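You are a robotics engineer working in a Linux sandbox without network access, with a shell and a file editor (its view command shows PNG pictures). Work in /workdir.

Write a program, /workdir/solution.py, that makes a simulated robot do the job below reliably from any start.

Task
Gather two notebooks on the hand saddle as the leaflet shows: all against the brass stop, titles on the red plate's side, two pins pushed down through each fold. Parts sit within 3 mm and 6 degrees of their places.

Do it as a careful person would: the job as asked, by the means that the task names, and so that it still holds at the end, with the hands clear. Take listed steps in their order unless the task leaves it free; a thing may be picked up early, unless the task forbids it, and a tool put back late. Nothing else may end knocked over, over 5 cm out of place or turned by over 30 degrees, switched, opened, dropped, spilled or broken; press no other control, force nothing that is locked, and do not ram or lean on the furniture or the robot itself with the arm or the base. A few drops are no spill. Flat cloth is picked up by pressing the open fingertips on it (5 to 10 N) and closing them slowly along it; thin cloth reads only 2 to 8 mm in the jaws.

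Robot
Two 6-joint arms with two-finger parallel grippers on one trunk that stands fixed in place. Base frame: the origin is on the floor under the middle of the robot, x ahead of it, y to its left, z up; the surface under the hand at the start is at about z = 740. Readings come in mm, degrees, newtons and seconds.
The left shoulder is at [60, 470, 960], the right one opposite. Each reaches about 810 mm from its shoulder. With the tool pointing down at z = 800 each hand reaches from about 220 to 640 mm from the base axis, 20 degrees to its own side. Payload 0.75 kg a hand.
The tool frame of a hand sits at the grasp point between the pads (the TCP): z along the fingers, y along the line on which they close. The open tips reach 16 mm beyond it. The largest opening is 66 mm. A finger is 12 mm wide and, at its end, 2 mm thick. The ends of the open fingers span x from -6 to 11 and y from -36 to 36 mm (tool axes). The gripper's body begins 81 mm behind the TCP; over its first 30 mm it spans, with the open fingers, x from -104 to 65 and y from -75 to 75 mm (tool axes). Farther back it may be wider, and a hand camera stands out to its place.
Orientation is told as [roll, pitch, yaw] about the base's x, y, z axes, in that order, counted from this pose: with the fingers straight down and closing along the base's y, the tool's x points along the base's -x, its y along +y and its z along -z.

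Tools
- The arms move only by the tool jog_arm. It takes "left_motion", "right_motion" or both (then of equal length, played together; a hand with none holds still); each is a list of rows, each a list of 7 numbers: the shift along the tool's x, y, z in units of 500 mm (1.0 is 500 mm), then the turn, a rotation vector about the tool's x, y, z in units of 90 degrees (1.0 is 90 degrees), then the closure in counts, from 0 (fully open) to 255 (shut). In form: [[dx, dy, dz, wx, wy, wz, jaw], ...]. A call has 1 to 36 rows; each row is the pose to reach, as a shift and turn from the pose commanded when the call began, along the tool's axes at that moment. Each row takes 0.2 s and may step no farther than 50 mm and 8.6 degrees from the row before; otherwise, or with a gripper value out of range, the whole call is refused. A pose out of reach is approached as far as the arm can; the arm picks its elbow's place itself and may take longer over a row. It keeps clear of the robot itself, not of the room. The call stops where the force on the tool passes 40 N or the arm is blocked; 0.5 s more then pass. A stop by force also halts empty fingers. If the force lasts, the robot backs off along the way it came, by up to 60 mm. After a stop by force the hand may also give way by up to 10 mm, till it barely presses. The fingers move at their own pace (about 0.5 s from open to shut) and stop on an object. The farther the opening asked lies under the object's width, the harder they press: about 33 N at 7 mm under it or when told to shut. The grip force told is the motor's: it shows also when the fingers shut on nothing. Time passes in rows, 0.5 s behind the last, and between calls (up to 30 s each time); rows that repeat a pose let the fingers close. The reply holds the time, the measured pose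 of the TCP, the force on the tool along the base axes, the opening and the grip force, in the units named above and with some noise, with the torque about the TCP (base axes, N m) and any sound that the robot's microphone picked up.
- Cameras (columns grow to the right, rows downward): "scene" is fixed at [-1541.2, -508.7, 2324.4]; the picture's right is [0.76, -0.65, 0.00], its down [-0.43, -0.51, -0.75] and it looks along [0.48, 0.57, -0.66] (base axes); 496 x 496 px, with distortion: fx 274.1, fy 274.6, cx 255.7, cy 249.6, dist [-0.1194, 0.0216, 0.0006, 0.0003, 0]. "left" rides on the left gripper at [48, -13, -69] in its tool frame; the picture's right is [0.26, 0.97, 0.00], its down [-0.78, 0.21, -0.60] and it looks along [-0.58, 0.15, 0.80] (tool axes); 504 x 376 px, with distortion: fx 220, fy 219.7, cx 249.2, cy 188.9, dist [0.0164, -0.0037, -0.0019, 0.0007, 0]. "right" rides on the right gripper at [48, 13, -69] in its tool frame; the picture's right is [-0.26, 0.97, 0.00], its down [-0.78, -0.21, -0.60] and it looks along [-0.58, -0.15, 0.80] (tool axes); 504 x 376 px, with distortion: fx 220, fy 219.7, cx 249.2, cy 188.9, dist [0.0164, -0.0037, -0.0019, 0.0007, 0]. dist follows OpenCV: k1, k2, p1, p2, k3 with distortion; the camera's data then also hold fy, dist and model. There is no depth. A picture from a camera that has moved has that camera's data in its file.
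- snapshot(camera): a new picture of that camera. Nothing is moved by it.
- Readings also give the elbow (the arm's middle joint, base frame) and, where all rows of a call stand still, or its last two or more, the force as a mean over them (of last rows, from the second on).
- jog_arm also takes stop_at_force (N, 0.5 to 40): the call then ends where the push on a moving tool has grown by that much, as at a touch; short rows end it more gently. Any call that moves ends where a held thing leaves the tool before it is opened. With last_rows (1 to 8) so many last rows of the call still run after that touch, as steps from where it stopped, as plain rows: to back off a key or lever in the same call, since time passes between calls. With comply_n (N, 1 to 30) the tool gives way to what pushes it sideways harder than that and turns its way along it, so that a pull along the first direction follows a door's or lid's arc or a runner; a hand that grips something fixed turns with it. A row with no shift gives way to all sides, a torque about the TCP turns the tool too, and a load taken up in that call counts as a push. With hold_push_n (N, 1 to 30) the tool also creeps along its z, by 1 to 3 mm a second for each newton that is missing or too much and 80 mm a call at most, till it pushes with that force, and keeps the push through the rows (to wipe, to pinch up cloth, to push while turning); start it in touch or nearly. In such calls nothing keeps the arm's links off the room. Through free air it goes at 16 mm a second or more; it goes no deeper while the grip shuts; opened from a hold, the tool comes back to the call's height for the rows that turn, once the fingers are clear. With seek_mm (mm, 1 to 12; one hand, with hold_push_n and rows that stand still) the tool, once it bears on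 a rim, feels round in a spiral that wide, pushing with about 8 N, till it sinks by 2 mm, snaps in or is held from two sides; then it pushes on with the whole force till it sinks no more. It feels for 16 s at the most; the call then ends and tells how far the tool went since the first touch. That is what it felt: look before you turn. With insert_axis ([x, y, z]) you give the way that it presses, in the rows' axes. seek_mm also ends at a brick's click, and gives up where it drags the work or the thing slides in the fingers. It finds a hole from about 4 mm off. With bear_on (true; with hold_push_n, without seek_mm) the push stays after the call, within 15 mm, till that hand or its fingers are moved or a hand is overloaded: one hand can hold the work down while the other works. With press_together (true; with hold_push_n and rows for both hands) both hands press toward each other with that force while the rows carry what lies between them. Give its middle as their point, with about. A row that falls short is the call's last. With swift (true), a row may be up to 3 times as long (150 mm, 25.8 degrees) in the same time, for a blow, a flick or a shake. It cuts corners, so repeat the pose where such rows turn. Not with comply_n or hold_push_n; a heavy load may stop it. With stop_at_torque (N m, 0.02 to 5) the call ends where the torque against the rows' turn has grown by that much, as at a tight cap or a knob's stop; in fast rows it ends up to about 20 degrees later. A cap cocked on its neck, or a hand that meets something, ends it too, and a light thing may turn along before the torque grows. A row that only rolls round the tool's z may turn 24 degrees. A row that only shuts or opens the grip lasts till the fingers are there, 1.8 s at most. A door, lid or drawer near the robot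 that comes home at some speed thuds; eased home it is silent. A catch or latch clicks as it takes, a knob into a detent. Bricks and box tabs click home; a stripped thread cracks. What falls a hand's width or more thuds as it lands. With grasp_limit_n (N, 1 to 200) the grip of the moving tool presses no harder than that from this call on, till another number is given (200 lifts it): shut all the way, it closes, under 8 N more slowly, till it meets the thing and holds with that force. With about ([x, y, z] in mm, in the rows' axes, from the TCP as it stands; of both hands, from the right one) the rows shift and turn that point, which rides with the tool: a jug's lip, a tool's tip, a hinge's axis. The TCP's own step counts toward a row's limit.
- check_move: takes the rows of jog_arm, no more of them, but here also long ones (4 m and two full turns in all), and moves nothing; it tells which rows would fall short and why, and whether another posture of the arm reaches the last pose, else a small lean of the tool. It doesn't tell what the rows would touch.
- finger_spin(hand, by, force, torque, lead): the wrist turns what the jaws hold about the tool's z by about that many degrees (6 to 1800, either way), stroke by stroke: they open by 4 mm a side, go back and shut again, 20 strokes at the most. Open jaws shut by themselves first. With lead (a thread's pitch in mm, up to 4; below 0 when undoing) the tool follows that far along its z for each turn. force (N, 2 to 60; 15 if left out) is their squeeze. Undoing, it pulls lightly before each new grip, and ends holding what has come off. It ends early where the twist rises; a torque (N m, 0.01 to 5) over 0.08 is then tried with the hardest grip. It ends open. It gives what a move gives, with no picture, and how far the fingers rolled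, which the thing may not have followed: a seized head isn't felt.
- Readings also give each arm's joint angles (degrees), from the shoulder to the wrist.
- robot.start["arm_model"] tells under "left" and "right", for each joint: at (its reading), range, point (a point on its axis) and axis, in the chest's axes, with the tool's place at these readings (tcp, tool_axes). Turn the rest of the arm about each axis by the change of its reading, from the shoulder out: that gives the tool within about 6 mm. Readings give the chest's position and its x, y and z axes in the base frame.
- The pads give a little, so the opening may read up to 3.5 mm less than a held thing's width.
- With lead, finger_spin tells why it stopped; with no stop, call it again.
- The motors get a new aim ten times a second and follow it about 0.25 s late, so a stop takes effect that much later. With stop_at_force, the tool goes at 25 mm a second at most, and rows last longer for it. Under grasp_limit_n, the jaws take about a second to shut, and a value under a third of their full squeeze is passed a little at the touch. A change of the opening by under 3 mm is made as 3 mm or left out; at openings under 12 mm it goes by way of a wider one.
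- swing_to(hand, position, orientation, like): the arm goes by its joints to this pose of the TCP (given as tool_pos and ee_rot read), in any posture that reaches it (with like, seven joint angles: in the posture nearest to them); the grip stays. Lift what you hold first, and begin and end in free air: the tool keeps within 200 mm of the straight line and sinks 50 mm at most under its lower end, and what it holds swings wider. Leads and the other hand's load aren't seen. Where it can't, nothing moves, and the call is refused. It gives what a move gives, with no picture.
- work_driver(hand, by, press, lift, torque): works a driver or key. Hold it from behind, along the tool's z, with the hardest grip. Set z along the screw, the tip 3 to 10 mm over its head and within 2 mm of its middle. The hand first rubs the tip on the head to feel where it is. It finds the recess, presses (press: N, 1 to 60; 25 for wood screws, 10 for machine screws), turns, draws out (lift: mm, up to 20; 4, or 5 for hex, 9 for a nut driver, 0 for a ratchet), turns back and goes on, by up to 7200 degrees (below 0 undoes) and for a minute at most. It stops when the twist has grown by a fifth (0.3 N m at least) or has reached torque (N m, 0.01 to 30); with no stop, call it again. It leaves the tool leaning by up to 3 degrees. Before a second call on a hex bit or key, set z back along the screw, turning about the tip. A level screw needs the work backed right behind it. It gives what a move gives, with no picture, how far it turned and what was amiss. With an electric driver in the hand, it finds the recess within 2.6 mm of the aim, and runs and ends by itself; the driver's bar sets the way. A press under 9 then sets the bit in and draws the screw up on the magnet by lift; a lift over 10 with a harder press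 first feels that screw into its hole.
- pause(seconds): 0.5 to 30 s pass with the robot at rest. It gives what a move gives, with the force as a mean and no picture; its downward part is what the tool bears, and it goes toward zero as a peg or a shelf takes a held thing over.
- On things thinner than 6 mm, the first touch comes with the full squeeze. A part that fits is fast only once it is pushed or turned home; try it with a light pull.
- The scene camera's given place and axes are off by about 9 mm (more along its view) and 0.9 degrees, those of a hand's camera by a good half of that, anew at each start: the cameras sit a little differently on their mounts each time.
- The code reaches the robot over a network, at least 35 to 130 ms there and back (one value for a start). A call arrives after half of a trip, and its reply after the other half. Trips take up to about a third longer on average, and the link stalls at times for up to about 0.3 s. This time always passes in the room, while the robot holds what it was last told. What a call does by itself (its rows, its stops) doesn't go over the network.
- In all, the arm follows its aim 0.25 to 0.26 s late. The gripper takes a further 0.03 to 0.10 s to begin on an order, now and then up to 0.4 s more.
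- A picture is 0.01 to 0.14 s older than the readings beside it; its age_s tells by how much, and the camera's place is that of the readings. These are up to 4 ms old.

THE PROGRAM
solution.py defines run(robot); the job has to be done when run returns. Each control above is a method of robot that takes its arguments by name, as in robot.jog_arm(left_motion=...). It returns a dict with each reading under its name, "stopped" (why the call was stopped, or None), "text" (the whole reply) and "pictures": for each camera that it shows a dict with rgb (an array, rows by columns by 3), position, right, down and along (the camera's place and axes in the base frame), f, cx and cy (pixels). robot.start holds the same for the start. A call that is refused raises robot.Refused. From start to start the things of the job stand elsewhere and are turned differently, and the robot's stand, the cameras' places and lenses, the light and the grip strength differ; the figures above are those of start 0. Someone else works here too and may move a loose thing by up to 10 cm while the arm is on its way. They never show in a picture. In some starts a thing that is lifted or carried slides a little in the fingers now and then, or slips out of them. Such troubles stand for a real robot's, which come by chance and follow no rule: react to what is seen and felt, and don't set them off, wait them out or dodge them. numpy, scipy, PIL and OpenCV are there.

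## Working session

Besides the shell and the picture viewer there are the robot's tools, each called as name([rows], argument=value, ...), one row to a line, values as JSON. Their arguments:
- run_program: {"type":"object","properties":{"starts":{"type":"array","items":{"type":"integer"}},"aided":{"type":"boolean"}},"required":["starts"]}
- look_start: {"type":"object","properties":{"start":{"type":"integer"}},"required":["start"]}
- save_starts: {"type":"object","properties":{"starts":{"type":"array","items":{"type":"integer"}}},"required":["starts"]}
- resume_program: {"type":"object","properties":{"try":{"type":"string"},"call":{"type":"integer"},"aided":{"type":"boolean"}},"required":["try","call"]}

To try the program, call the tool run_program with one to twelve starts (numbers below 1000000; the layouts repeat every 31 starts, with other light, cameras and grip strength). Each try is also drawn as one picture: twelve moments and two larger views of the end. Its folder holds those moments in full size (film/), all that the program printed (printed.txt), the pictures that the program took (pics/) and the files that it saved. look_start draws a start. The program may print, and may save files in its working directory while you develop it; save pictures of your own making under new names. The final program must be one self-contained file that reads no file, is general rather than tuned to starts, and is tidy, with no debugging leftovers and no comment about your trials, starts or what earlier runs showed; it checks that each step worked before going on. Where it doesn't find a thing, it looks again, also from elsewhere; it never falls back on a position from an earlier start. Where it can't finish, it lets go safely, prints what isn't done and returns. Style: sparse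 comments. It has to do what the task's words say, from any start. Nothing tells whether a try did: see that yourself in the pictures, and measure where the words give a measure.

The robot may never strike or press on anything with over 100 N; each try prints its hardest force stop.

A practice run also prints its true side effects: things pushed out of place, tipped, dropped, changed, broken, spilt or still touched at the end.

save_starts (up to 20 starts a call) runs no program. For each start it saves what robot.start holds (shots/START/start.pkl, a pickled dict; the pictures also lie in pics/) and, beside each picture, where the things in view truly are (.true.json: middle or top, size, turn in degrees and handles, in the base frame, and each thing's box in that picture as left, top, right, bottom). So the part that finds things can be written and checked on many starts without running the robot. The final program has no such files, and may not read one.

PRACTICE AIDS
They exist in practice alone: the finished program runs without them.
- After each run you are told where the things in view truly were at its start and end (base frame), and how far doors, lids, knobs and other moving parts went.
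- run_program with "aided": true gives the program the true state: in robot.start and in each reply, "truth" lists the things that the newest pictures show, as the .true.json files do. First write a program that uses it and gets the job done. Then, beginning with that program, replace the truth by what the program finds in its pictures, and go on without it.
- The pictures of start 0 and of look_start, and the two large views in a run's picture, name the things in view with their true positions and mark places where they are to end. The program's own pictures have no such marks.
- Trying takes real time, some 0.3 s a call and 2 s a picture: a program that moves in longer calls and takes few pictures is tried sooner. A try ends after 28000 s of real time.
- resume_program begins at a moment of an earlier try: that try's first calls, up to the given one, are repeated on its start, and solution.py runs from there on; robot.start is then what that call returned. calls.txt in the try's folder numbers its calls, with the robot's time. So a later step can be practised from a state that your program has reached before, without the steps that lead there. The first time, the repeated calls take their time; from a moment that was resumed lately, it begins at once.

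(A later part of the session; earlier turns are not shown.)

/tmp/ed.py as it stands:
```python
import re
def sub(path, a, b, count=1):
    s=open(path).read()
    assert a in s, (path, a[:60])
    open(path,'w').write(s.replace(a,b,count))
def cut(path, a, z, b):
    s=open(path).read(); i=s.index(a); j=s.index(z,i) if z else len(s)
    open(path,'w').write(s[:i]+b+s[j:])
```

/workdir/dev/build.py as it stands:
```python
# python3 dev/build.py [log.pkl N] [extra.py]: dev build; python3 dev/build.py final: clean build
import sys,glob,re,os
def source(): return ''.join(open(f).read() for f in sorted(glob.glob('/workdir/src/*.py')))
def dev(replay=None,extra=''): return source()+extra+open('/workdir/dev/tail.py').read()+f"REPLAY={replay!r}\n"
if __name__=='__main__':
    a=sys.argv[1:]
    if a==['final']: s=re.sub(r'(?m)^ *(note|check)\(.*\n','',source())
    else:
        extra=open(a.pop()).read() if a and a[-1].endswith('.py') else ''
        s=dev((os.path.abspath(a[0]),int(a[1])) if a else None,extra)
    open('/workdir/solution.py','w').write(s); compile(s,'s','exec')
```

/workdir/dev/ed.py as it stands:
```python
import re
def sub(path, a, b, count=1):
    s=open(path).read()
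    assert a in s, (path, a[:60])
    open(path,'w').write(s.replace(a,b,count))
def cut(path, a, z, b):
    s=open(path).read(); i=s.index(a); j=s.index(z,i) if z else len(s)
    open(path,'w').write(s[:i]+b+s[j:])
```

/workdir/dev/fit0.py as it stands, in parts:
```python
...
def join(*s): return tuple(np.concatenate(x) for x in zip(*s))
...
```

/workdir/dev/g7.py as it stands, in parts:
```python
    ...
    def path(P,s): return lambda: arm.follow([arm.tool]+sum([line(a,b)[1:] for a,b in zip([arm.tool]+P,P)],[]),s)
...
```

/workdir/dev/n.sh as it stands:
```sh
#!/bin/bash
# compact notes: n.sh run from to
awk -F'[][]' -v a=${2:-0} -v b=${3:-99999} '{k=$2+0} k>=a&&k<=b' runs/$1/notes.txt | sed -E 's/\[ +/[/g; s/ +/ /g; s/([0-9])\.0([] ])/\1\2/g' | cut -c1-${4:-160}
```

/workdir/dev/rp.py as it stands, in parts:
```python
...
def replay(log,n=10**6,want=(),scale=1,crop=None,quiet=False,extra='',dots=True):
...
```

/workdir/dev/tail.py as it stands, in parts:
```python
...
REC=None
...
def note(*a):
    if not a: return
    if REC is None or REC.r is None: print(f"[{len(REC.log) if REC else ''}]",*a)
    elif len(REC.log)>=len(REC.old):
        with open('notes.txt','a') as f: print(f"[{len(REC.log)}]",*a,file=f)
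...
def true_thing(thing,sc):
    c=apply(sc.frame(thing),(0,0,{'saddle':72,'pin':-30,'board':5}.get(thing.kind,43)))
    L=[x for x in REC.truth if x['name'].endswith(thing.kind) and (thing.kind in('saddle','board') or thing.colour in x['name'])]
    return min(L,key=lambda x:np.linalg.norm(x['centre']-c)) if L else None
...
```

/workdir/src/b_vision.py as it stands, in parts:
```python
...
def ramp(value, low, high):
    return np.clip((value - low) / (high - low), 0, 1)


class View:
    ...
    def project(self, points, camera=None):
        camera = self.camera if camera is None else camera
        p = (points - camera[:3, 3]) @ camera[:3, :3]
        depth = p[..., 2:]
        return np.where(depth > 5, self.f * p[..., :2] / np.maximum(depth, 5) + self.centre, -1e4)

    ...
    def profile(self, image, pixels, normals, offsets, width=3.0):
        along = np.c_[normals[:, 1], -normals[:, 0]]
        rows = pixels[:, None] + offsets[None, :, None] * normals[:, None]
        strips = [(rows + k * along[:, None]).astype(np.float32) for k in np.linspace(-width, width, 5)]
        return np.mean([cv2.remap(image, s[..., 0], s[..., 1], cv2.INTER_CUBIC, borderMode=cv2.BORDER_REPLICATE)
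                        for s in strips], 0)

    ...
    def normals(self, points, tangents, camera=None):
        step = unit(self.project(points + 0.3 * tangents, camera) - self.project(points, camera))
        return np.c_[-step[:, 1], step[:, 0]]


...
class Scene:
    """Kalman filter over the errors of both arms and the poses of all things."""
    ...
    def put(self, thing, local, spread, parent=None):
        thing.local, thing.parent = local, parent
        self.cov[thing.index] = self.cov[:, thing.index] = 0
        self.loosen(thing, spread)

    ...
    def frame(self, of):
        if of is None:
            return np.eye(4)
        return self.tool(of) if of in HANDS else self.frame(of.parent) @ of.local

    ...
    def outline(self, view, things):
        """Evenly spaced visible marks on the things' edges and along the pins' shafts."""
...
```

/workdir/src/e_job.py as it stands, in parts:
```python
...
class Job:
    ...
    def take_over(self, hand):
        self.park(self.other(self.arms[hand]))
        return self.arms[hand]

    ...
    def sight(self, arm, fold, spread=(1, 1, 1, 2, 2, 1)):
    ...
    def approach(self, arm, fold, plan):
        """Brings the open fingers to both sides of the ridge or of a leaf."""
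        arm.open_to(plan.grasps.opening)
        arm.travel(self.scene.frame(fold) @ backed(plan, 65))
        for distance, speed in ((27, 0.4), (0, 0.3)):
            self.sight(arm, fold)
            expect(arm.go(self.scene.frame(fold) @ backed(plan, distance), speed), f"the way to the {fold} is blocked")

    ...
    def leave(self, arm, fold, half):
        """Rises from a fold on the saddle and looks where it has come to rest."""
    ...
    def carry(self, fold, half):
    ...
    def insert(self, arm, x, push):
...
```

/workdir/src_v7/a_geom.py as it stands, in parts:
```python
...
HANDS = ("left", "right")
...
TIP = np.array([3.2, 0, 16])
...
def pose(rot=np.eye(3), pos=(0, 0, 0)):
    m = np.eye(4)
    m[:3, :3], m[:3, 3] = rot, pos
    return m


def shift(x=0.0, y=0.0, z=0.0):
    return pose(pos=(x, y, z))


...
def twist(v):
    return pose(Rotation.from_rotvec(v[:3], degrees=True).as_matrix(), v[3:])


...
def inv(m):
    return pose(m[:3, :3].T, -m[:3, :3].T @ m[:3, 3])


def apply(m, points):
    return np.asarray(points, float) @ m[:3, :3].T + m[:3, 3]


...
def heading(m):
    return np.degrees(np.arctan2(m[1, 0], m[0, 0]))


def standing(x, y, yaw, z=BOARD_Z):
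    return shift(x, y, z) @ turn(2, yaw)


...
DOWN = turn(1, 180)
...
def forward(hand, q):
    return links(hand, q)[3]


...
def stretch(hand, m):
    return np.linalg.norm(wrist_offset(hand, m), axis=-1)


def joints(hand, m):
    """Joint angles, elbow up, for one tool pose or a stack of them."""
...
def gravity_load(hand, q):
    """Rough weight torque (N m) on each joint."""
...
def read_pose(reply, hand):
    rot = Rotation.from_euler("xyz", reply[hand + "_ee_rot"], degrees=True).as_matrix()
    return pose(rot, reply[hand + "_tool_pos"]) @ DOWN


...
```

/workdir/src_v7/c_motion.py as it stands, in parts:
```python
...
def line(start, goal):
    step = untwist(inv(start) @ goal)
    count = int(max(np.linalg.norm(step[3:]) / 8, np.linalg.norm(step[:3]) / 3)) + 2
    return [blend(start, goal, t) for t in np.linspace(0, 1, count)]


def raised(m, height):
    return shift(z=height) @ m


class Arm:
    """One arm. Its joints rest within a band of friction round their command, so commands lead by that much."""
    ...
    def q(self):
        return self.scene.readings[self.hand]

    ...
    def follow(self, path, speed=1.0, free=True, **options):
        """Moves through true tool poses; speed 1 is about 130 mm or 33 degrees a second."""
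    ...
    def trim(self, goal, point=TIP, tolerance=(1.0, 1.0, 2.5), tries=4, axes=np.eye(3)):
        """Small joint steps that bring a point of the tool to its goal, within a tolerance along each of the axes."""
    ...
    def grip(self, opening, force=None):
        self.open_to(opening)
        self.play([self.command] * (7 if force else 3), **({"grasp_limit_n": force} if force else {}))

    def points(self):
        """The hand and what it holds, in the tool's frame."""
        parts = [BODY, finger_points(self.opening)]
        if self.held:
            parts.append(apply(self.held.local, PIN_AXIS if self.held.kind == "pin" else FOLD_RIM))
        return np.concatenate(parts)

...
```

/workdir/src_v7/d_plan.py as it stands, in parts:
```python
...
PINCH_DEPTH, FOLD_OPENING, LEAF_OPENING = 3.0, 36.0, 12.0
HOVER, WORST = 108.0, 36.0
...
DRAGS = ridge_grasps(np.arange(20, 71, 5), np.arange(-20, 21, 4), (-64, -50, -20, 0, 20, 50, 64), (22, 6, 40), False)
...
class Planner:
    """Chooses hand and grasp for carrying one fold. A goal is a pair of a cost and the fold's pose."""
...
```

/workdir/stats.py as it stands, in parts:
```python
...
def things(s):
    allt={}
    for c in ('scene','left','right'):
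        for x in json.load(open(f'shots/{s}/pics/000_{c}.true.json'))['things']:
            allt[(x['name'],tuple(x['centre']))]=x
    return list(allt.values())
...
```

```bash
cd /workdir; ls runs | tr '\n' ' '
```

```text
002_start1 004_start0 005_start1 006_start1 007_start0 007_start1 008_start0 009_start12 009_start13 009_start14 009_start18 009_start26 009_start3 009_start4 009_start5 010_start0 011_start0 012_start0 013_start0 014_start0 015_start0 016_start0 017_start0 018_start0 019_start0 020_start1 020_start2 020_start3 020_start4 020_start7 020_start8 021_start2 022_start2 023_start2 024_start2 024_start3 024_start4 025_start4 026_start2 026_start4 027_start2 027_start4 028_start1 028_start2 028_start4 028_start5 029_start17 029_start2 029_start3 029_start4 029_start5 029_start9 030_start2 030_start5 031_start2 031_start4 032_start4 033_start0 034_start10 034_start11 034_start2 034_start3 034_start4 034_start6 035_start0 035_start10 035_start4 036_start17 036_start18 036_start23 036_start5 036_start6 
```

```bash
cd /workdir; cat > dev/x1.py <<'E'

def _slide(self, fold, half):
    scene, seat = self.scene, self.seat(fold, half)
    if len(REC.log) < len(REC.old): return _old_slide(self, fold, half)
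    for n,(depth,force,lift) in enumerate([(4,4,0),(4,4,0),(4,4,2),(4,4,2),(4,8,0),(4,8,0),(8,4,0),(8,4,0),(4,4,0),(4,4,0)]):
        plan = self.plan = Planner(scene, fold).carry(scene.frame(fold), [(0, scene.frame(self.saddle) @ seat)], DRAGS, WORST)
        arm = self.take_over(plan.hand)
        self.approach(arm, fold, plan)
        self.sight(arm, fold)
        spine = scene.frame(fold) @ plan.grasp
        arm.trim(raised(spine, -depth), tolerance=(1.5, 1.5, 2.5))
        arm.grip(0, force); o0=arm.opening; h=(apply(arm.tool, TIP) - apply(spine, TIP))[2]
        want = 28 if n%2 else -2
        above, gap = raised(arm.tool, lift), self.gap(fold, half)
        goal = pose(pos=-half * (gap - want) * scene.frame(self.saddle)[:3, 0]) @ above
        arm.follow(line(arm.tool, goal), 0.12, free=False)
        o1=arm.opening; F=arm.force; lag=apply(inv(scene.frame(self.saddle)),apply(arm.tool,TIP))-apply(inv(scene.frame(self.saddle)),apply(goal,TIP))
        arm.grip(FOLD_OPENING)
        scene.put(fold, shift(half * max(want,.5)) @ seat, (0, 0, 0, 10, 0, 0), self.saddle)
        try: self.leave(arm, fold, half)
        except Trouble as e: note('T',e)
        T=REC.truth; S=[x for x in T if x['name'].endswith('saddle')][0]; B=inv(standing(*S['centre'][:2],S['yaw']))
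        print(depth,force,lift,f'h{h:.1f} o{o0}/{o1} gap{gap:.0f}->{want}: est{self.gap(fold,half):.1f}',lag,S['centre'][:2],S['yaw'],[round(abs(apply(B,x['centre'])[0])-74) for x in T if 'folded' in x['name'] and x['centre'][2]>820])
    raise EndOfLog
_old_slide=Job.slide
Job.slide=_slide
E
python3 - <<'E'
import sys; sys.path.insert(0,'/workdir/dev')
from ed import *
E
cp src/b_vision.py /tmp/b_vision_036.py; python3 dev/build.py runs/036_start6/log.pkl 300 dev/x1.py; sed -n 298,303p runs/036_start6/calls.txt | cut -c1-150
```

```text
298 435.3 s jog_arm
299 437.6 s jog_arm
300 437.7 s snapshot
301 439.5 s jog_arm
302 439.6 s snapshot
303 441.6 s jog_arm
```

resume_program(try="036_start6", call=300, aided=true)

```text
start 6: the program ran to its end; ended at 655 s after 132 calls; force stops 0; side effects: none; picture: runs/037_start6/film.png
truly, at the start (base frame, mm): gathering saddle middle [599.0, 48.0, 824.0], turned -102.0 degrees; white folded section middle [416.0, 346.0, 795.0], turned -91.0 degrees; white folded section middle [633.0, -271.0, 795.0], turned -124.0 degrees; yellow folded section middle [402.0, -69.0, 795.0], turned 169.0 degrees; yellow folded section middle [628.0, 352.0, 795.0], turned -86.0 degrees; blue folded section middle [520.0, 315.0, 795.0], turned -91.0 degrees; blue folded section middle [427.0, -329.0, 795.0], turned -96.0 degrees; teal folded cover middle [405.0, 125.0, 795.0], turned -14.0 degrees; purple folded cover middle [515.0, -265.0, 795.0], turned -91.0 degrees; red register pin middle [392.0, 50.0, 782.0], turned -90.0 degrees; red register pin middle [391.0, 0.0, 782.0], turned -90.0 degrees; red register pin middle [447.0, 49.0, 782.0], turned -90.0 degrees; red register pin middle [446.0, -1.0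, 782.0], turned -90.0 degrees; gathering board middle [518.0, 25.0, 757.0], turned -91.0 degrees
truly, at the end (base frame, mm): gathering saddle middle [599.0, 48.0, 824.0], turned -102.0 degrees; white folded section middle [616.0, 123.0, 836.0], turned -102.0 degrees; white folded section middle [584.0, -25.0, 836.0], turned -102.0 degrees; yellow folded section middle [402.0, -69.0, 795.0], turned 169.0 degrees; yellow folded section middle [621.0, 147.0, 840.0], turned -102.0 degrees; blue folded section middle [521.0, 314.0, 795.0], turned -91.0 degrees; blue folded section middle [427.0, -329.0, 795.0], turned -96.0 degrees; teal folded cover middle [405.0, 125.0, 795.0], turned -14.0 degrees; purple folded cover middle [515.0, -266.0, 795.0], turned -91.0 degrees; red register pin middle [392.0, 50.0, 782.0], turned -90.0 degrees; red register pin middle [391.0, 0.0, 782.0], turned -90.0 degrees; red register pin middle [447.0, 49.0, 782.0], turned -90.0 degrees; red register pin middle [446.0, -1.0, 782.0], turned -90.0 degrees; gathering board middle [518.0, 24.0, 757.0], turned -91.0 degrees; gathering leaflet middle [862.0, 68.0, 873.0], turned -84.0 degrees
truly, parts that move: brown mailer right inner wall turns from 90 (shut) to 0 (open) degrees: -0 at the start, -0 to -0 on the way, -0 at the end
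4 4 0 h6.9 o0.0/0.0 gap33->-2: est32.4 [-1.1  1.3 10.0] [599.0, 48.0] -102.0 [1, 2, 32]
4 4 0 h1.6 o3.0/3.0 gap33->28: est26.8 [1.9 0.5 3.3] [599.0, 48.0] -102.0 [0, 2, 26]
4 4 2 h-0.5 o5.4/0.0 gap27->-2: est9.3 [-3.9  0.2  7.7] [599.0, 48.0] -102.0 [0, 2, 9]
4 4 2 h-3.6 o7.2/2.4 gap10->28: est25.9 [ 0.9 -0.2  4.1] [599.0, 48.0] -102.0 [3, 2, 26]
4 8 0 h-8.0 o10.2/9.6 gap26->-2: est11.4 [-10.2   1.4   0.0] [599.0, 48.0] -102.0 [0, 2, 11]
4 8 0 h-0.0 o4.2/4.2 gap12->28: est21.0 [ 3.5 -0.7  2.2] [599.0, 48.0] -102.0 [6, 2, 21]
8 4 0 h-11.3 o13.5/13.5 gap21->-2: est10.9 [-9.9  1.1 -1.2] [599.0, 48.0] -102.0 [0, 2, 11]
8 4 0 h-6.6 o8.1/6.0 gap11->28: est23.4 [ 3.7 -0.4  3.6] [599.0, 48.0] -102.0 [12, 1, 23]
4 4 0 h-7.0 o9.6/9.9 gap24->-2: est10.3 [-9.1  0.7 -0.1] [599.0, 48.0] -102.0 [0, 1, 10]
4 4 0 h-4.9 o7.5/7.2 gap11->28: est27.6 [ 0.2 -0.9  2.5] [599.0, 48.0] -102.0 [3, 1, 27]
GOOD 1 bad white[-77   1  84]a0 yellow[ 155 -168   43]a89 yellow[-101    1   88]a0 blue[-244 -132   43]a11
```

```bash
cd /workdir; cat > dev/e10.py <<'E'
# command vs reading of the joints, reconstructed from the rows
import sys,pickle; sys.path[:0]=['/workdir','/workdir/dev']
import build; exec(build.dev())
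D=pickle.load(open(f'runs/{sys.argv[1]}/log.pkl','rb')); L=D['log']; a,b=map(int,sys.argv[2:4]); hand=sys.argv[4]
cmd=None; np.set_printoptions(precision=2)
for k,(n,kw,r) in enumerate(L):
    if isinstance(r,str): continue
    if n=='swing_to' and kw['hand']==hand: cmd=pose(Rotation.from_euler('xyz',kw['orientation'],degrees=True).as_matrix(),kw['position'])@DOWN
    if n=='jog_arm' and hand+'_motion' in kw:
        row=np.array(kw[hand+'_motion'][-1]); first=np.array(kw[hand+'_motion'][0]); c0=cmd@twist(np.r_[first[3:6]*90,first[:3]*500]); cmd=cmd@twist(np.r_[row[3:6]*90,row[:3]*500])
        m=read_pose(r,hand); q=joints(hand,m)
        if a<=k<b:
            load=gravity_load(hand,q); mid=Arm.SAG*load; band=Arm.BAND+Arm.BAND_LOAD*abs(load)
            print(k,len(kw[hand+'_motion']),'q',q[[1,2,4]],'first',(joints(hand,c0)-q0)[[1,2,4]],'q-cmd',(q-joints(hand,cmd))[[1,2,4]],'mid',mid[[1,2]],'band',band[[1,2]],'z',round(m[2,3],1),'st',round(stretch(hand,m)),round(stretch(hand,cmd)))
        q0=q
        if r['stopped']: cmd=m
E
OMP_NUM_THREADS=1 python3 dev/e10.py 037_start6 298 345 left
```

```text
298 9 q [42.48 59.29 58.90] first [-2.43  1.51  0.27] q-cmd [1.27 0.21 0.04] mid [1.32 0.50] band [1.00 0.31] z 930.1 st 553 554
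300 5 q [51.75 31.61 79.36] first [ 0.57 -3.47  2.67] q-cmd [ 0.03 -0.87  0.27] mid [1.39 0.50] band [1.06 0.31] z 968.9 st 596 595
302 7 q [51.28 39.58 72.84] first [-2.53  1.29 -1.06] q-cmd [-0.45 -0.66  0.51] mid [1.39 0.51] band [1.06 0.31] z 932.1 st 587 587
304 7 q [51.61 44.21 68.31] first [-0.13  0.71 -0.73] q-cmd [-0.71 -0.24  0.14] mid [1.39 0.50] band [1.06 0.31] z 905.1 st 581 581
306 4 q [51.71 44.93 67.78] first [ 0.77  0.77 -0.55] q-cmd [ 0.40  0.26 -0.29] mid [1.39 0.50] band [1.06 0.31] z 899.5 st 580 580
307 4 q [51.70 45.10 67.80] first [ 0.45  0.44 -0.38] q-cmd [0.59 0.05 0.10] mid [1.39 0.50] band [1.06 0.31] z 898.8 st 580 580
308 4 q [51.80 44.81 68.05] first [ 0.44  0.36 -0.49] q-cmd [ 0.72 -0.33  0.43] mid [1.39 0.50] band [1.06 0.31] z 899.0 st 580 580
309 4 q [51.77 44.61 68.19] first [ 0.45  0.45 -0.58] q-cmd [ 0.57 -0.33  0.41] mid [1.39 0.50] band [1.06 0.31] z 900.1 st 580 580
310 7 q [51.66 44.72 68.00] first [-0.57  0.33 -0.41] q-cmd [ 0.47 -0.23  0.22] mid [1.39 0.50] band [1.06 0.31] z 901.0 st 580 580
311 14 q [52.39 41.62 67.39] first [-0.19 -0.40 -0.26] q-cmd [-0.81  0.62  0.11] mid [1.40 0.51] band [1.07 0.31] z 910.6 st 585 586
312 3 q [52.68 41.25 67.40] first [ 0.81 -0.62 -0.11] q-cmd [-0.52  0.25  0.12] mid [1.41 0.51] band [1.07 0.31] z 909.2 st 585 586
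313 9 q [53.18 29.46 73.57] first [-2.60 -1.20  1.16] q-cmd [-0.71  0.43  0.31] mid [1.41 0.51] band [1.07 0.31] z 967.9 st 598 599
315 5 q [50.18 34.34 78.29] first [-2.74  1.26  0.80] q-cmd [ 0.55  1.07 -0.70] mid [1.38 0.50] band [1.05 0.31] z 971.3 st 594 595
317 7 q [51.10 39.99 72.78] first [-0.37  1.45 -1.15] q-cmd [-0.51 -0.75  0.68] mid [1.39 0.50] band [1.06 0.31] z 932.2 st 587 586
319 7 q [51.87 44.16 68.34] first [ 0.12  0.77 -0.78] q-cmd [-0.63 -0.45  0.22] mid [1.39 0.50] band [1.06 0.31] z 902.6 st 581 580
321 4 q [52.45 44.10 68.55] first [ 0.79  0.91 -0.55] q-cmd [ 0.85 -0.65  0.45] mid [1.40 0.50] band [1.06 0.31] z 896.1 st 581 580
322 4 q [52.64 43.96 68.53] first [ 0.37  0.71 -0.58] q-cmd [ 0.88 -0.53  0.25] mid [1.40 0.50] band [1.06 0.31] z 894.6 st 581 581
323 4 q [52.64 43.79 68.86] first [ 0.21  0.80 -0.22] q-cmd [ 0.85 -0.66  0.54] mid [1.40 0.50] band [1.06 0.31] z 895.5 st 582 581
324 4 q [52.55 44.34 68.31] first [ 0.33  0.79 -0.67] q-cmd [ 0.63  0.08 -0.19] mid [1.40 0.50] band [1.06 0.31] z 893.5 st 581 581
325 7 q [52.32 44.40 68.36] first [-0.63 -0.08  0.19] q-cmd [ 0.41  0.14 -0.13] mid [1.40 0.50] band [1.06 0.31] z 895.7 st 581 581
326 4 q [52.32 43.81 68.26] first [-0.36 -0.11  0.08] q-cmd [-0.12 -0.20  0.48] mid [1.40 0.50] band [1.06 0.31] z 898.9 st 582 581
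327 3 q [52.44 43.53 68.22] first [ 0.12  0.20 -0.48] q-cmd [ 0.01 -0.48  0.44] mid [1.40 0.50] band [1.06 0.31] z 899.0 st 582 581
328 9 q [53.69 30.38 76.68] first [-2.45 -0.91  1.08] q-cmd [-0.94  0.78 -0.27] mid [1.41 0.51] band [1.07 0.31] z 955.0 st 597 598
330 4 q [51.05 33.05 78.70] first [-2.65  1.32  0.59] q-cmd [ 0.64  0.68 -0.55] mid [1.39 0.50] band [1.05 0.31] z 968.5 st 595 596
332 7 q [51.50 40.16 72.20] first [-0.65  1.26 -0.98] q-cmd [-0.63 -0.15  0.13] mid [1.39 0.50] band [1.06 0.31] z 927.3 st 587 586
334 7 q [52.00 44.12 68.48] first [-0.06  1.05 -0.78] q-cmd [-0.68 -0.21  0.41] mid [1.40 0.50] band [1.06 0.31] z 901.3 st 581 581
336 4 q [52.02 44.57 67.76] first [ 0.87  0.46 -0.80] q-cmd [ 0.21  0.31 -0.22] mid [1.40 0.50] band [1.06 0.31] z 898.4 st 580 581
337 4 q [52.09 44.85 67.63] first [ 0.58  0.45 -0.52] q-cmd [0.54 0.14 0.08] mid [1.40 0.50] band [1.06 0.31] z 895.8 st 580 580
338 4 q [51.94 45.03 67.33] first [ 0.42 -0.01 -0.57] q-cmd [ 0.49  0.19 -0.03] mid [1.39 0.50] band [1.06 0.31] z 896.6 st 580 580
339 4 q [51.89 45.12 67.13] first [ 0.46 -0.04 -0.44] q-cmd [ 0.55  0.15 -0.07] mid [1.39 0.50] band [1.06 0.31] z 896.4 st 580 580
340 7 q [51.80 45.84 66.72] first [-0.55 -0.15  0.07] q-cmd [ 0.46  0.86 -0.47] mid [1.39 0.50] band [1.06 0.31] z 893.7 st 578 580
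341 12 q [52.43 42.87 67.21] first [ 0.00 -0.55  0.27] q-cmd [-0.71  0.52  0.15] mid [1.40 0.51] band [1.06 0.31] z 903.2 st 583 584
342 3 q [52.41 42.90 67.20] first [0.00 0.00 0.00] q-cmd [-0.02  0.03 -0.01] mid [1.40 0.51] band [1.06 0.31] z 903.1 st 583 583
343 9 q [55.92 27.56 75.55] first [-1.27 -1.26  1.32] q-cmd [ 0.29 -1.51  0.84] mid [1.43 0.51] band [1.08 0.31] z 947.5 st 600 599
```

```bash
cd /workdir; cat > dev/e11.py <<'E'
# friction statistics per start and hand
import sys,pickle,glob; sys.path[:0]=['/workdir','/workdir/dev']
import build; exec(build.dev())
np.set_printoptions(precision=2); OUT={}
for d in sys.argv[1:]:
  L=pickle.load(open(f'runs/{d}/log.pkl','rb'))['log']
  for hand in HANDS:
    cmd=None; R=[]
    for k,(n,kw,r) in enumerate(L):
        if isinstance(r,str): continue
        if n=='swing_to' and kw['hand']==hand: cmd=pose(Rotation.from_euler('xyz',kw['orientation'],degrees=True).as_matrix(),kw['position'])@DOWN; q0=joints(hand,read_pose(r,hand))
        if n=='jog_arm' and hand+'_motion' in kw:
            rows=np.array(kw[hand+'_motion']); C=np.array([joints(hand,cmd@twist(np.r_[x[3:6]*90,x[:3]*500])) for x in rows]); cmd=cmd@twist(np.r_[rows[-1,3:6]*90,rows[-1,:3]*500])
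            m=read_pose(r,hand); q=joints(hand,m)
            if r['stopped']: cmd=m
            elif len(rows)>4 and stretch(hand,cmd)<596:
                back=C[-1]-C[:-1]; way=np.zeros(6)
                for j in range(6):
                    big=np.flatnonzero(np.abs(back[:,j])>2.6)
                    if len(big) and (back[big[-1]:,j]*np.sign(back[big[-1],j])>-.05).all(): way[j]=np.sign(back[big[-1],j])
                R.append(np.r_[q-C[-1],gravity_load(hand,q),way,stretch(hand,m),k])
            q0=q
    R=np.array(R); OUT[d,hand]=R; o=[]
    for j in (1,2,4):
        s=R[:,12+j]!=0; A=np.c_[R[s,6+j],np.ones(s.sum()),-R[s,12+j]*np.abs(R[s,6+j]),-R[s,12+j]]; y=R[s,j]
        P=np.diag([.1,.5,.1,.5]); x=np.linalg.solve(A.T@A+P,A.T@y); 
        far=np.abs(R[s,6+j]).max()
        o.append(f"j{j} n{s.sum()} {x} sd{np.std(y-A@x):.2f}")
    print(d[3:],hand[0],' '.join(o))
pickle.dump(OUT,open('/tmp/fric.pkl','wb'))
E
OMP_NUM_THREADS=1 python3 dev/e11.py 035_start{0,4,10} 036_start{5,6,17,18,23}
```

```text
_start0 l j1 n56 [0.16 0.00 0.11 0.08] sd0.14 j2 n47 [ 0.15 -0.03  0.06  0.18] sd0.29 j4 n66 [0.66 0.05 0.95 0.08] sd0.23
_start0 r j1 n52 [ 0.13  0.26  0.13 -0.09] sd0.12 j2 n57 [ 0.19 -0.13  0.18 -0.19] sd0.22 j4 n78 [ 0.27 -0.08 -0.04  0.25] sd0.22
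_start4 l j1 n54 [ 0.03  0.28  0.19 -0.50] sd0.50 j2 n51 [ 0.11 -0.09  0.06  0.15] sd0.57 j4 n69 [ 0.25 -0.06  0.17  0.10] sd0.38
_start4 r j1 n48 [ 0.16  0.08  0.13 -0.12] sd0.24 j2 n52 [ 0.39 -0.69 -0.01  0.34] sd0.40 j4 n76 [-0.38 -0.17 -0.39  0.22] sd0.29
_start10 l j1 n55 [ 0.15 -0.68  0.15 -0.32] sd0.50 j2 n48 [0.03 0.03 0.08 0.08] sd0.48 j4 n65 [0.30 0.10 0.08 0.20] sd0.35
_start10 r j1 n46 [ 0.22 -0.56  0.18 -0.49] sd0.62 j2 n46 [ 1.20 -2.74  0.26 -0.59] sd2.20 j4 n55 [-2.56 -0.77 -1.33  0.84] sd1.83
_start5 l j1 n82 [ 0.09  0.08  0.12 -0.20] sd0.57 j2 n92 [ 0.21 -0.30  0.01  0.28] sd0.40 j4 n109 [ 0.39 -0.07 -0.81  0.23] sd0.39
_start5 r j1 n35 [ 0.16  0.05  0.12 -0.06] sd0.32 j2 n30 [0.01 0.34 0.05 0.06] sd0.36 j4 n36 [0.72 0.01 0.13 0.20] sd0.21
_start6 l j1 n45 [ 0.06 -0.01  0.20 -0.67] sd0.59 j2 n62 [ 0.14 -0.06  0.16 -0.23] sd0.61 j4 n71 [ 0.38 -0.15  0.93  0.12] sd0.35
_start6 r j1 n66 [ 0.16  0.13  0.14 -0.10] sd0.51 j2 n63 [ 0.40 -0.89  0.17 -0.11] sd0.65 j4 n83 [-0.76 -0.02  0.20  0.25] sd0.55
_start17 l j1 n68 [ 0.16 -0.04  0.08  0.25] sd0.22 j2 n65 [ 0.08  0.07  0.18 -0.14] sd0.46 j4 n81 [0.55 0.09 0.53 0.08] sd0.29
_start17 r j1 n53 [0.12 0.23 0.11 0.11] sd0.31 j2 n53 [ 0.25 -0.21  0.02  0.53] sd0.60 j4 n54 [ 0.40 -0.09  0.48  0.17] sd0.30
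_start18 l j1 n91 [ 0.14 -0.59 -0.00  0.67] sd0.55 j2 n95 [ 0.15 -0.02  0.27 -0.39] sd0.38 j4 n112 [ 0.11 -0.16  0.34  0.17] sd0.30
_start18 r j1 n41 [0.14 0.39 0.09 0.37] sd0.34 j2 n33 [-0.16  0.97  0.31 -0.58] sd0.43 j4 n47 [0.75 0.04 0.15 0.19] sd0.28
_start23 l j1 n45 [ 0.11  0.06  0.13 -0.18] sd0.59 j2 n43 [0.05 0.19 0.07 0.16] sd0.48 j4 n53 [-0.08 -0.01  0.14  0.17] sd0.35
_start23 r j1 n33 [ 0.17 -0.83  0.13 -0.14] sd0.46 j2 n36 [-0.10  0.38  0.06  0.09] sd0.56 j4 n37 [0.01 0.11 0.23 0.11] sd0.28
```

```bash
cd /workdir; cat > dev/e11.py <<'E'
# residual of the shoulder's friction model, by stretches between stops and swings
import sys,pickle,glob; sys.path[:0]=['/workdir','/workdir/dev']
import build; exec(build.dev())
for d in sys.argv[1:]:
  L=pickle.load(open(f'runs/{d}/log.pkl','rb'))['log']
  for hand in HANDS:
    cmd=None; R=[]; o=[]
    def flush(tag):
        global R
        if R: o.append(f"{np.median(R):+.1f}±{np.std(R):.1f}({len(R)})")
        if not o or o[-1]!=tag: o.append(tag)
        R=[]
    for k,(n,kw,r) in enumerate(L):
        if isinstance(r,str): continue
        if n=='swing_to' and kw['hand']==hand: cmd=pose(Rotation.from_euler('xyz',kw['orientation'],degrees=True).as_matrix(),kw['position'])@DOWN; flush('S')
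        if n=='jog_arm' and hand+'_motion' in kw:
            rows=np.array(kw[hand+'_motion']); C=np.array([joints(hand,cmd@twist(np.r_[x[3:6]*90,x[:3]*500])) for x in rows]); cmd=cmd@twist(np.r_[rows[-1,3:6]*90,rows[-1,:3]*500])
            m=read_pose(r,hand); q=joints(hand,m); load=gravity_load(hand,q); mid=Arm.SAG*load; band=Arm.BAND+Arm.BAND_LOAD*abs(load)
            if r['stopped']: cmd=forward(hand,q-mid); flush('X')
            elif len(rows)>4 and stretch(hand,cmd)<596:
                back=C[-1]-C[:-1]; j=1; big=np.flatnonzero(np.abs(back[:,j])>2.6)
                if len(big) and (back[big[-1]:,j]*np.sign(back[big[-1],j])>-.05).all(): R.append((q-C[-1]-mid+band*np.sign(back[big[-1]]))[j])
    flush('')
    print(d[3:],hand[0],' '.join(o))
E
OMP_NUM_THREADS=1 python3 dev/e11.py 035_start{0,4,10} 036_start{5,6,18}
```

```text
_start0 l S -0.0±0.1(56) 
_start0 r S +0.1±0.2(5) S +0.0±0.1(38) S -0.0±0.1(9) 
_start4 l S +0.0±0.3(9) S +0.1±0.2(9) X +0.4±0.2(9) S -0.2±0.2(5) X +0.2±0.2(2) X +0.4±0.2(20) 
_start4 r S +0.1±0.2(13) S +0.2±0.0(1) X +0.3±0.0(1) S +0.1±0.3(33) 
_start10 l S +0.1±0.2(12) X +0.3±0.3(43) 
_start10 r S +0.1±0.7(43) X +0.5±0.1(3) 
_start5 l S +0.1±0.1(3) S +0.3±0.1(3) X +0.6±0.1(15) X +0.2±0.1(2) X +0.2±0.0(1) S +0.2±0.0(3) X +0.3±0.3(11) X +0.3±0.2(3) S +0.0±0.2(39) S -0.0±0.1(2) 
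_start5 r S +0.9±0.0(1) X +0.3±0.0(1) S +0.3±0.1(7) S -0.0±0.2(17) S -0.0±0.2(8) S +0.1±0.0(1) 
_start6 l S -0.0±0.2(7) X +0.4±0.5(7) X +0.2±0.0(1) X -0.1±0.1(4) X +0.1±0.3(7) X +0.5±0.0(1) S +0.1±0.0(1) S X +0.6±0.0(1) S -0.1±0.1(9) X +0.4±0.0(1) X +0.6±0.3(5) S 
_start6 r S +0.2±0.2(22) S +0.1±1.1(8) S -1.1±0.2(2) S -0.0±0.2(3) S -0.2±0.1(3) S -0.0±0.1(3) S -0.1±0.4(4) S +0.1±0.1(3) S +0.1±0.1(3) S -0.1±0.2(3) S +0.0±0.2(3) S -0.1±0.2(3) S +0.0±0.0(3) S -0.2±0.1(3) 
_start18 l S X +0.3±0.2(18) X +0.4±0.2(2) X +0.2±0.0(1) X +0.3±0.1(14) S -0.1±0.2(17) X +0.4±0.0(2) S +0.1±0.2(2) S X +0.2±0.0(2) X +0.4±0.1(8) S +0.4±0.0(3) S -0.0±0.0(2) S -0.0±0.2(2) S +0.0±0.0(3) S -0.1±0.1(2) S -0.1±0.1(3) S +0.2±0.0(2) S +0.2±0.1(2) S -0.1±0.1(2) S -0.0±0.0(2) S -0.2±0.0(2) 
_start18 r S +0.2±0.4(33) S +0.3±0.1(8) S 
```

```bash
cd /workdir; sed -i "s/        if r\['stopped'\]: cmd=m/        if r['stopped']: cmd=forward(hand,q-Arm.SAG*gravity_load(hand,q))/" dev/e10.py; OMP_NUM_THREADS=1 python3 dev/e10.py 036_start6 771 806 left | sed -E "s/mid.*z /z /"; dev/n.sh 036_start6 771 806 170 | grep -v facing
```

```text
771 26 q [53.82 28.70 81.07] first [ 2.92 -3.80  0.79] q-cmd [0.31 1.24 0.10] z 972.4 st 599 600
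773 7 q [51.77 39.75 72.75] first [-3.68  1.08 -0.95] q-cmd [ 0.21  0.52 -0.19] z 936.9 st 587 588
775 7 q [52.33 44.41 68.97] first [-0.89  0.09 -0.34] q-cmd [-0.19  1.34 -0.41] z 907.0 st 581 583
777 4 q [52.49 44.13 68.96] first [-0.30 -0.82 -0.41] q-cmd [1.52 0.53 0.10] z 906.6 st 581 582
778 4 q [52.60 44.09 68.91] first [-0.34 -0.46 -0.27] q-cmd [ 1.52  0.73 -0.08] z 905.4 st 581 582
779 4 q [52.55 44.40 68.49] first [-0.45 -0.44 -0.25] q-cmd [ 1.46  1.06 -0.46] z 904.1 st 581 582
780 4 q [52.53 44.35 68.59] first [-0.57 -0.49 -0.09] q-cmd [ 1.62  0.74 -0.12] z 904.3 st 581 582
781 7 q [52.43 44.60 68.31] first [-1.62 -0.74  0.12] q-cmd [ 1.51  0.99 -0.39] z 904.3 st 580 582
782 3 q [52.37 44.74 68.12] first [-1.51 -0.99  0.39] q-cmd [ 1.46  1.13 -0.58] z 904.0 st 580 582
784 4 q [52.44 44.63 68.47] first [-0.64 -0.98  0.42] q-cmd [ 1.76  0.87 -0.08] z 903.8 st 580 582
785 4 q [52.40 44.30 68.38] first [-0.69 -1.19 -0.19] q-cmd [ 1.71  0.56 -0.20] z 906.1 st 581 582
786 4 q [52.33 44.72 68.52] first [-0.60 -0.33  0.58] q-cmd [ 1.59  1.05 -0.15] z 904.2 st 580 582
787 4 q [52.41 44.34 68.58] first [-0.61 -1.23 -0.30] q-cmd [1.75 0.55 0.06] z 906.0 st 581 582
788 7 q [52.29 44.87 68.10] first [-1.75 -0.55 -0.06] q-cmd [ 1.64  1.08 -0.42] z 904.4 st 580 582
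789 3 q [52.35 44.27 68.61] first [-1.64 -1.08  0.42] q-cmd [1.70 0.47 0.09] z 907.1 st 581 582
791 4 q [52.64 43.50 69.44] first [-0.53 -0.45  0.24] q-cmd [ 1.88 -0.01  0.59] z 907.5 st 582 582
792 4 q [52.76 42.99 69.67] first [-0.51 -0.32 -0.41] q-cmd [1.70 0.11 0.33] z 908.7 st 583 583
793 4 q [52.91 43.08 69.50] first [-0.44 -0.15 -0.36] q-cmd [ 1.65  0.55 -0.10] z 906.5 st 583 583
794 4 q [52.84 43.17 69.68] first [-0.65 -0.14  0.01] q-cmd [1.65 0.54 0.16] z 906.4 st 582 583
795 7 q [52.76 43.20 69.71] first [-1.65 -0.54 -0.16] q-cmd [1.56 0.57 0.20] z 907.2 st 582 583
796 3 q [52.73 43.37 69.36] first [-1.56 -0.57 -0.20] q-cmd [ 1.54  0.74 -0.15] z 906.5 st 582 583
798 4 q [52.78 43.02 69.73] first [-0.68 -0.70  0.19] q-cmd [1.79 0.34 0.18] z 908.0 st 583 583
799 4 q [53.00 42.38 70.29] first [-0.64 -0.13 -0.05] q-cmd [ 1.92 -0.19  0.62] z 909.1 st 584 583
800 4 q [52.96 42.49 70.12] first [-0.59  0.01 -0.55] q-cmd [1.62 0.41 0.08] z 908.8 st 583 584
801 4 q [53.24 42.17 70.45] first [-0.57 -0.02 -0.12] q-cmd [1.92 0.00 0.45] z 907.5 st 584 584
802 7 q [53.06 42.50 70.04] first [-1.92 -0.00 -0.45] q-cmd [1.74 0.33 0.03] z 907.9 st 583 584
803 3 q [53.05 42.49 70.05] first [-1.74 -0.33 -0.03] q-cmd [1.73 0.32 0.05] z 908.0 st 583 584
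805 4 q [53.10 42.53 70.00] first [-0.66 -0.15  0.32] q-cmd [ 1.78  0.50 -0.07] z 907.0 st 583 584
[771] survey [3.0, 18.3, 18.1] [0.9, 1.7, 1.6, 1.5, 1.6, 1.6, 1.6, 1.6, 1.5, 1.6, 1.6, 1.6, 1.6]
[771] slide plan blue section left 8.7 along35 across16 off16 cam-1
[773] pick blue sup0.95/43 S0.94/144 est[-96.1 -0 92.6] rpy[-0 -0.1 -0.1] true[-95.1 0.2 92] y0 t0
[775] pick blue sup0.98/57 S0.94/117 est[-96.3 0.1 92.5] rpy[0 -0.1 -0] true[-95.1 0.2 92] y0 t0
[777] pick blue sup1.00/68 S0.83/98 est[-96.3 0.2 92.6] rpy[0.2 -0.1 0.1] true[-95.1 0.2 92] y0 t0
[782] pinch -0.2 5.7:0.0
[784] pick blue sup1.00/65 S0.89/92 est[-96.4 0.3 92.7] rpy[0.3 -0.2 0.1] true[-95.1 0.2 92] y0 t0
[789] pinch 1.6 5.9:0.0
[791] pick blue sup0.94/64 S0.92/95 est[-96.4 0.3 92.6] rpy[0.2 -0.3 0] true[-95.1 0.2 92] y0 t0
[796] pinch 2.3 8.5:0.0
[798] pick blue sup0.97/64 S0.90/91 est[-96.4 0.2 92.5] rpy[0.1 -0.4 0] true[-95.1 0.2 92] y0 t0
[803] pinch 4.2 9.3:0.0
[805] pick blue sup0.98/63 S0.91/92 est[-96.4 0.2 92.5] rpy[0.1 -0.4 0] true[-95.1 0.2 92] y0 t0
```

```bash
cd /workdir; cat > dev/e12.py <<'E'
# TCP path of one call
import sys,pickle; sys.path[:0]=['/workdir','/workdir/dev']
import build; exec(build.dev())
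L=pickle.load(open(f'runs/{sys.argv[1]}/log.pkl','rb'))['log']
for k in map(int,sys.argv[2:]):
    n,kw,r=L[k]; hand='left' if 'left_motion' in kw else 'right'
    m=read_pose([e[2] for e in L[:k] if e[0]!='snapshot' and not isinstance(e[2],str)][-1],hand)
    print(k,r['stopped'],r[hand+'_opening'],r[hand+'_tool_pos'],r['text'][-150:])
    print(' '.join(f"{p[:3,3].round().astype(int)}{heading(p):.0f}" for p in [m@twist(np.r_[x[3:6]*90,x[:3]*500]) for x in np.array(kw[hand+'_motion'])[::2]]))
E
OMP_NUM_THREADS=1 python3 dev/e12.py 036_start23 435;  OMP_NUM_THREADS=1 python3 dev/e12.py 036_start5 190; OMP_NUM_THREADS=1 python3 dev/e12.py 035_start4 232
```

```text
435 stopped in row 9 (left hand): the held thing left the tool; the commanded pose is now the measured one 0.0 [365.9, 240.4, 938.6] , [0.0, 1.0, 0.0], [0.0, 0.0, 1.0]]
heard: thud
stopped in row 9 (left hand): the held thing left the tool; the commanded pose is now the measured one
[377 200 898]147 [370 214 906]158 [365 226 915]169 [363 236 925]-178 [367 241 935]-165 [379 241 946]-152 [404 233 959]-138 [434 221 958]-125 [469 206 968]-112 [505 189 976]-102 [543 175 984]-91 [562 167 988]-86
190 stopped in row 5 (left hand): the held thing left the tool; the commanded pose is now the measured one 0.0 [378.9, -79.1, 997.6] 0, 0.0, 0.0], [0.0, 1.0, 0.0], [0.0, 0.0, 1.0]]
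stopped in row 5 (left hand): the held thing left the tool; the commanded pose is now the measured one
[378 -79 908]84 [379 -80 949]84 [379 -81 997]84 [426 -78 988]89 [481 -70 989]93 [532 -57 990]97 [576 -42 992]99 [610 -22 988]101 [618 -24 979]101
232 stopped in row 7 (right hand): the held thing left the tool; the commanded pose is now the measured one 0.0 [333.8, -158.5, 1011.8]  [0.0, 1.0, 0.0], [0.0, 0.0, 1.0]]
heard: thud
stopped in row 7 (right hand): the held thing left the tool; the commanded pose is now the measured one
[ 325 -157  915]-137 [ 325 -157  959]-137 [ 325 -157 1004]-137 [ 340 -156 1001]-147 [ 357 -154 1000]-160 [ 375 -154 1000]-173 [ 393 -154 1000]173 [ 409 -157 1013]160 [ 428 -160 1014]147 [ 446 -163 1015]134 [ 464 -167 1015]122 [ 481 -171 1016]110 [ 497 -177 1016]99 [ 507 -180 1002]92
```

```bash
cd /workdir; cat > dev/e9.py <<'E'
import sys; sys.path[:0]=['/workdir','/workdir/dev']
import rp,numpy as np
extra='''
def end_contrast(self, view, fold):
    marks = self.outline(view, [fold]); ends=np.abs(marks.tangents@self.frame(fold)[:3,0])<.5
    if ends.sum()<3: return 0,0
    p=marks.points[ends]; s=view.profile(view.image, view.project(p), view.normals(p,marks.tangents[ends]), np.array([-4.5,4.5]))
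    return ramp(np.linalg.norm(s[:,0]-s[:,1],axis=1),8,30).mean(),ends.sum()
def xerr(sc,thing):
    t=true_thing(thing,sc); s=true_thing(sc.things[1],sc); c=apply(sc.frame(thing),(0,0,43))
    if not t: return np.nan
    d=c-t['centre']-(apply(sc.frame(sc.things[1]),(0,0,72))-s['centre'] if s else 0)
    return d@sc.frame(thing)[:3,0]
_ov=Scene.overshoot; _tr=Scene.track; PRE=[]
def _o(self,view,fold):
    b=_ov(self,view,fold)
    if b: PRE.append((b,fold.support,*end_contrast(self,view,fold),xerr(self,fold)))
    return b
def _t(self,view,thing,*a,**k):
    _tr(self,view,thing,*a,**k)
    if PRE:
        b,s,c,n,e=PRE.pop(); c2,n2=end_contrast(self,view,thing); e2=xerr(self,thing)
        if abs(e-e2)>2: print(len(REC.log),thing.colour,thing.parent is self.things[1],f"ov{b:.0f} sup {s:.2f}>{thing.support:.2f} ends {c:.2f}/{n}>{c2:.2f}/{n2} err {e:.0f}>{e2:.0f}")
Scene.overshoot=_o; Scene.track=_t
'''
for r in sys.argv[1:]:
    r,n=r.split(':'); print(r); rp.replay(f'runs/{r}/log.pkl',int(n),quiet=True,extra=extra)
E
export OMP_NUM_THREADS=1; (python3 dev/e9.py 035_start4:84 035_start10:312 036_start5:550 036_start6:560 > /tmp/oa 2>&1 &  python3 dev/e9.py 036_start17:483 036_start18:705 036_start23:360 > /tmp/ob 2>&1; wait); cat /tmp/oa /tmp/ob
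```

```text
035_start4
79 white False ov30 sup 0.95>0.94 ends 0.39/28>1.00/15 err -29>-1
81 white False ov-8 sup 0.91>0.98 ends 0.00/0>1.00/7 err 8>0
035_start10
310 teal True ov-12 sup 0.89>0.93 ends 0.66/18>0.93/18 err 9>-1
036_start5
391 blue False ov-8 sup 0.96>0.98 ends 1.00/16>1.00/16 err -1>-6
486 blue False ov8 sup 0.72>0.72 ends 1.00/32>1.00/34 err -0>5
488 blue False ov18 sup 0.80>0.53 ends 1.00/37>0.88/46 err 5>20
036_start6
77 white True ov-8 sup 0.86>1.00 ends 0.91/9>1.00/11 err 10>1
282 yellow False ov10 sup 0.49>0.99 ends 0.29/7>0.89/34 err -10>1
352 yellow True ov-30 sup 0.82>1.00 ends 0.69/28>1.00/26 err 30>0
364 yellow True ov-30 sup 0.85>0.96 ends 0.73/26>1.00/26 err 30>-0
396 yellow True ov-32 sup 0.73>1.00 ends 0.64/26>1.00/23 err 32>-0
411 yellow True ov-30 sup 0.73>1.00 ends 0.66/26>1.00/28 err 30>-0
465 yellow True ov-30 sup 0.82>0.96 ends 0.66/28>1.00/26 err 30>-1
036_start17
344 teal True ov-38 sup 0.96>0.86 ends 1.00/12>1.00/18 err -1>-41
346 teal True ov38 sup 0.48>1.00 ends 0.71/28>1.00/21 err -40>-2
454 purple True ov-8 sup 0.77>0.85 ends 1.00/24>1.00/22 err 11>2
036_start18
464 teal True ov-8 sup 0.85>0.91 ends 1.00/26>0.98/25 err 1>-4
495 teal True ov-36 sup 0.86>0.81 ends 0.99/17>1.00/22 err 1>-13
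512 teal True ov-20 sup 0.85>0.94 ends 1.00/6>1.00/15 err -9>-25
519 teal True ov-10 sup 0.42>0.53 ends 0.66/30>0.69/32 err -25>-29
582 teal False ov-6 sup 0.88>0.88 ends 0.99/21>1.00/21 err -1>-4
584 teal False ov-26 sup 0.80>0.77 ends 1.00/11>0.94/22 err -6>-28
648 teal False ov-6 sup 0.89>0.86 ends 0.97/19>0.98/19 err 0>-3
650 teal False ov-6 sup 0.89>0.78 ends 1.00/21>1.00/21 err -1>-6
681 teal True ov-26 sup 0.91>0.81 ends 0.99/17>0.99/27 err 1>-16
687 teal True ov-8 sup 0.74>0.88 ends 0.90/10>0.96/20 err -13>-19
036_start23
73 white True ov10 sup 0.72>0.62 ends 0.99/10>0.95/16 err 4>16
236 yellow True ov-32 sup 0.95>0.98 ends 0.74/22>1.00/22 err 29>-2
```

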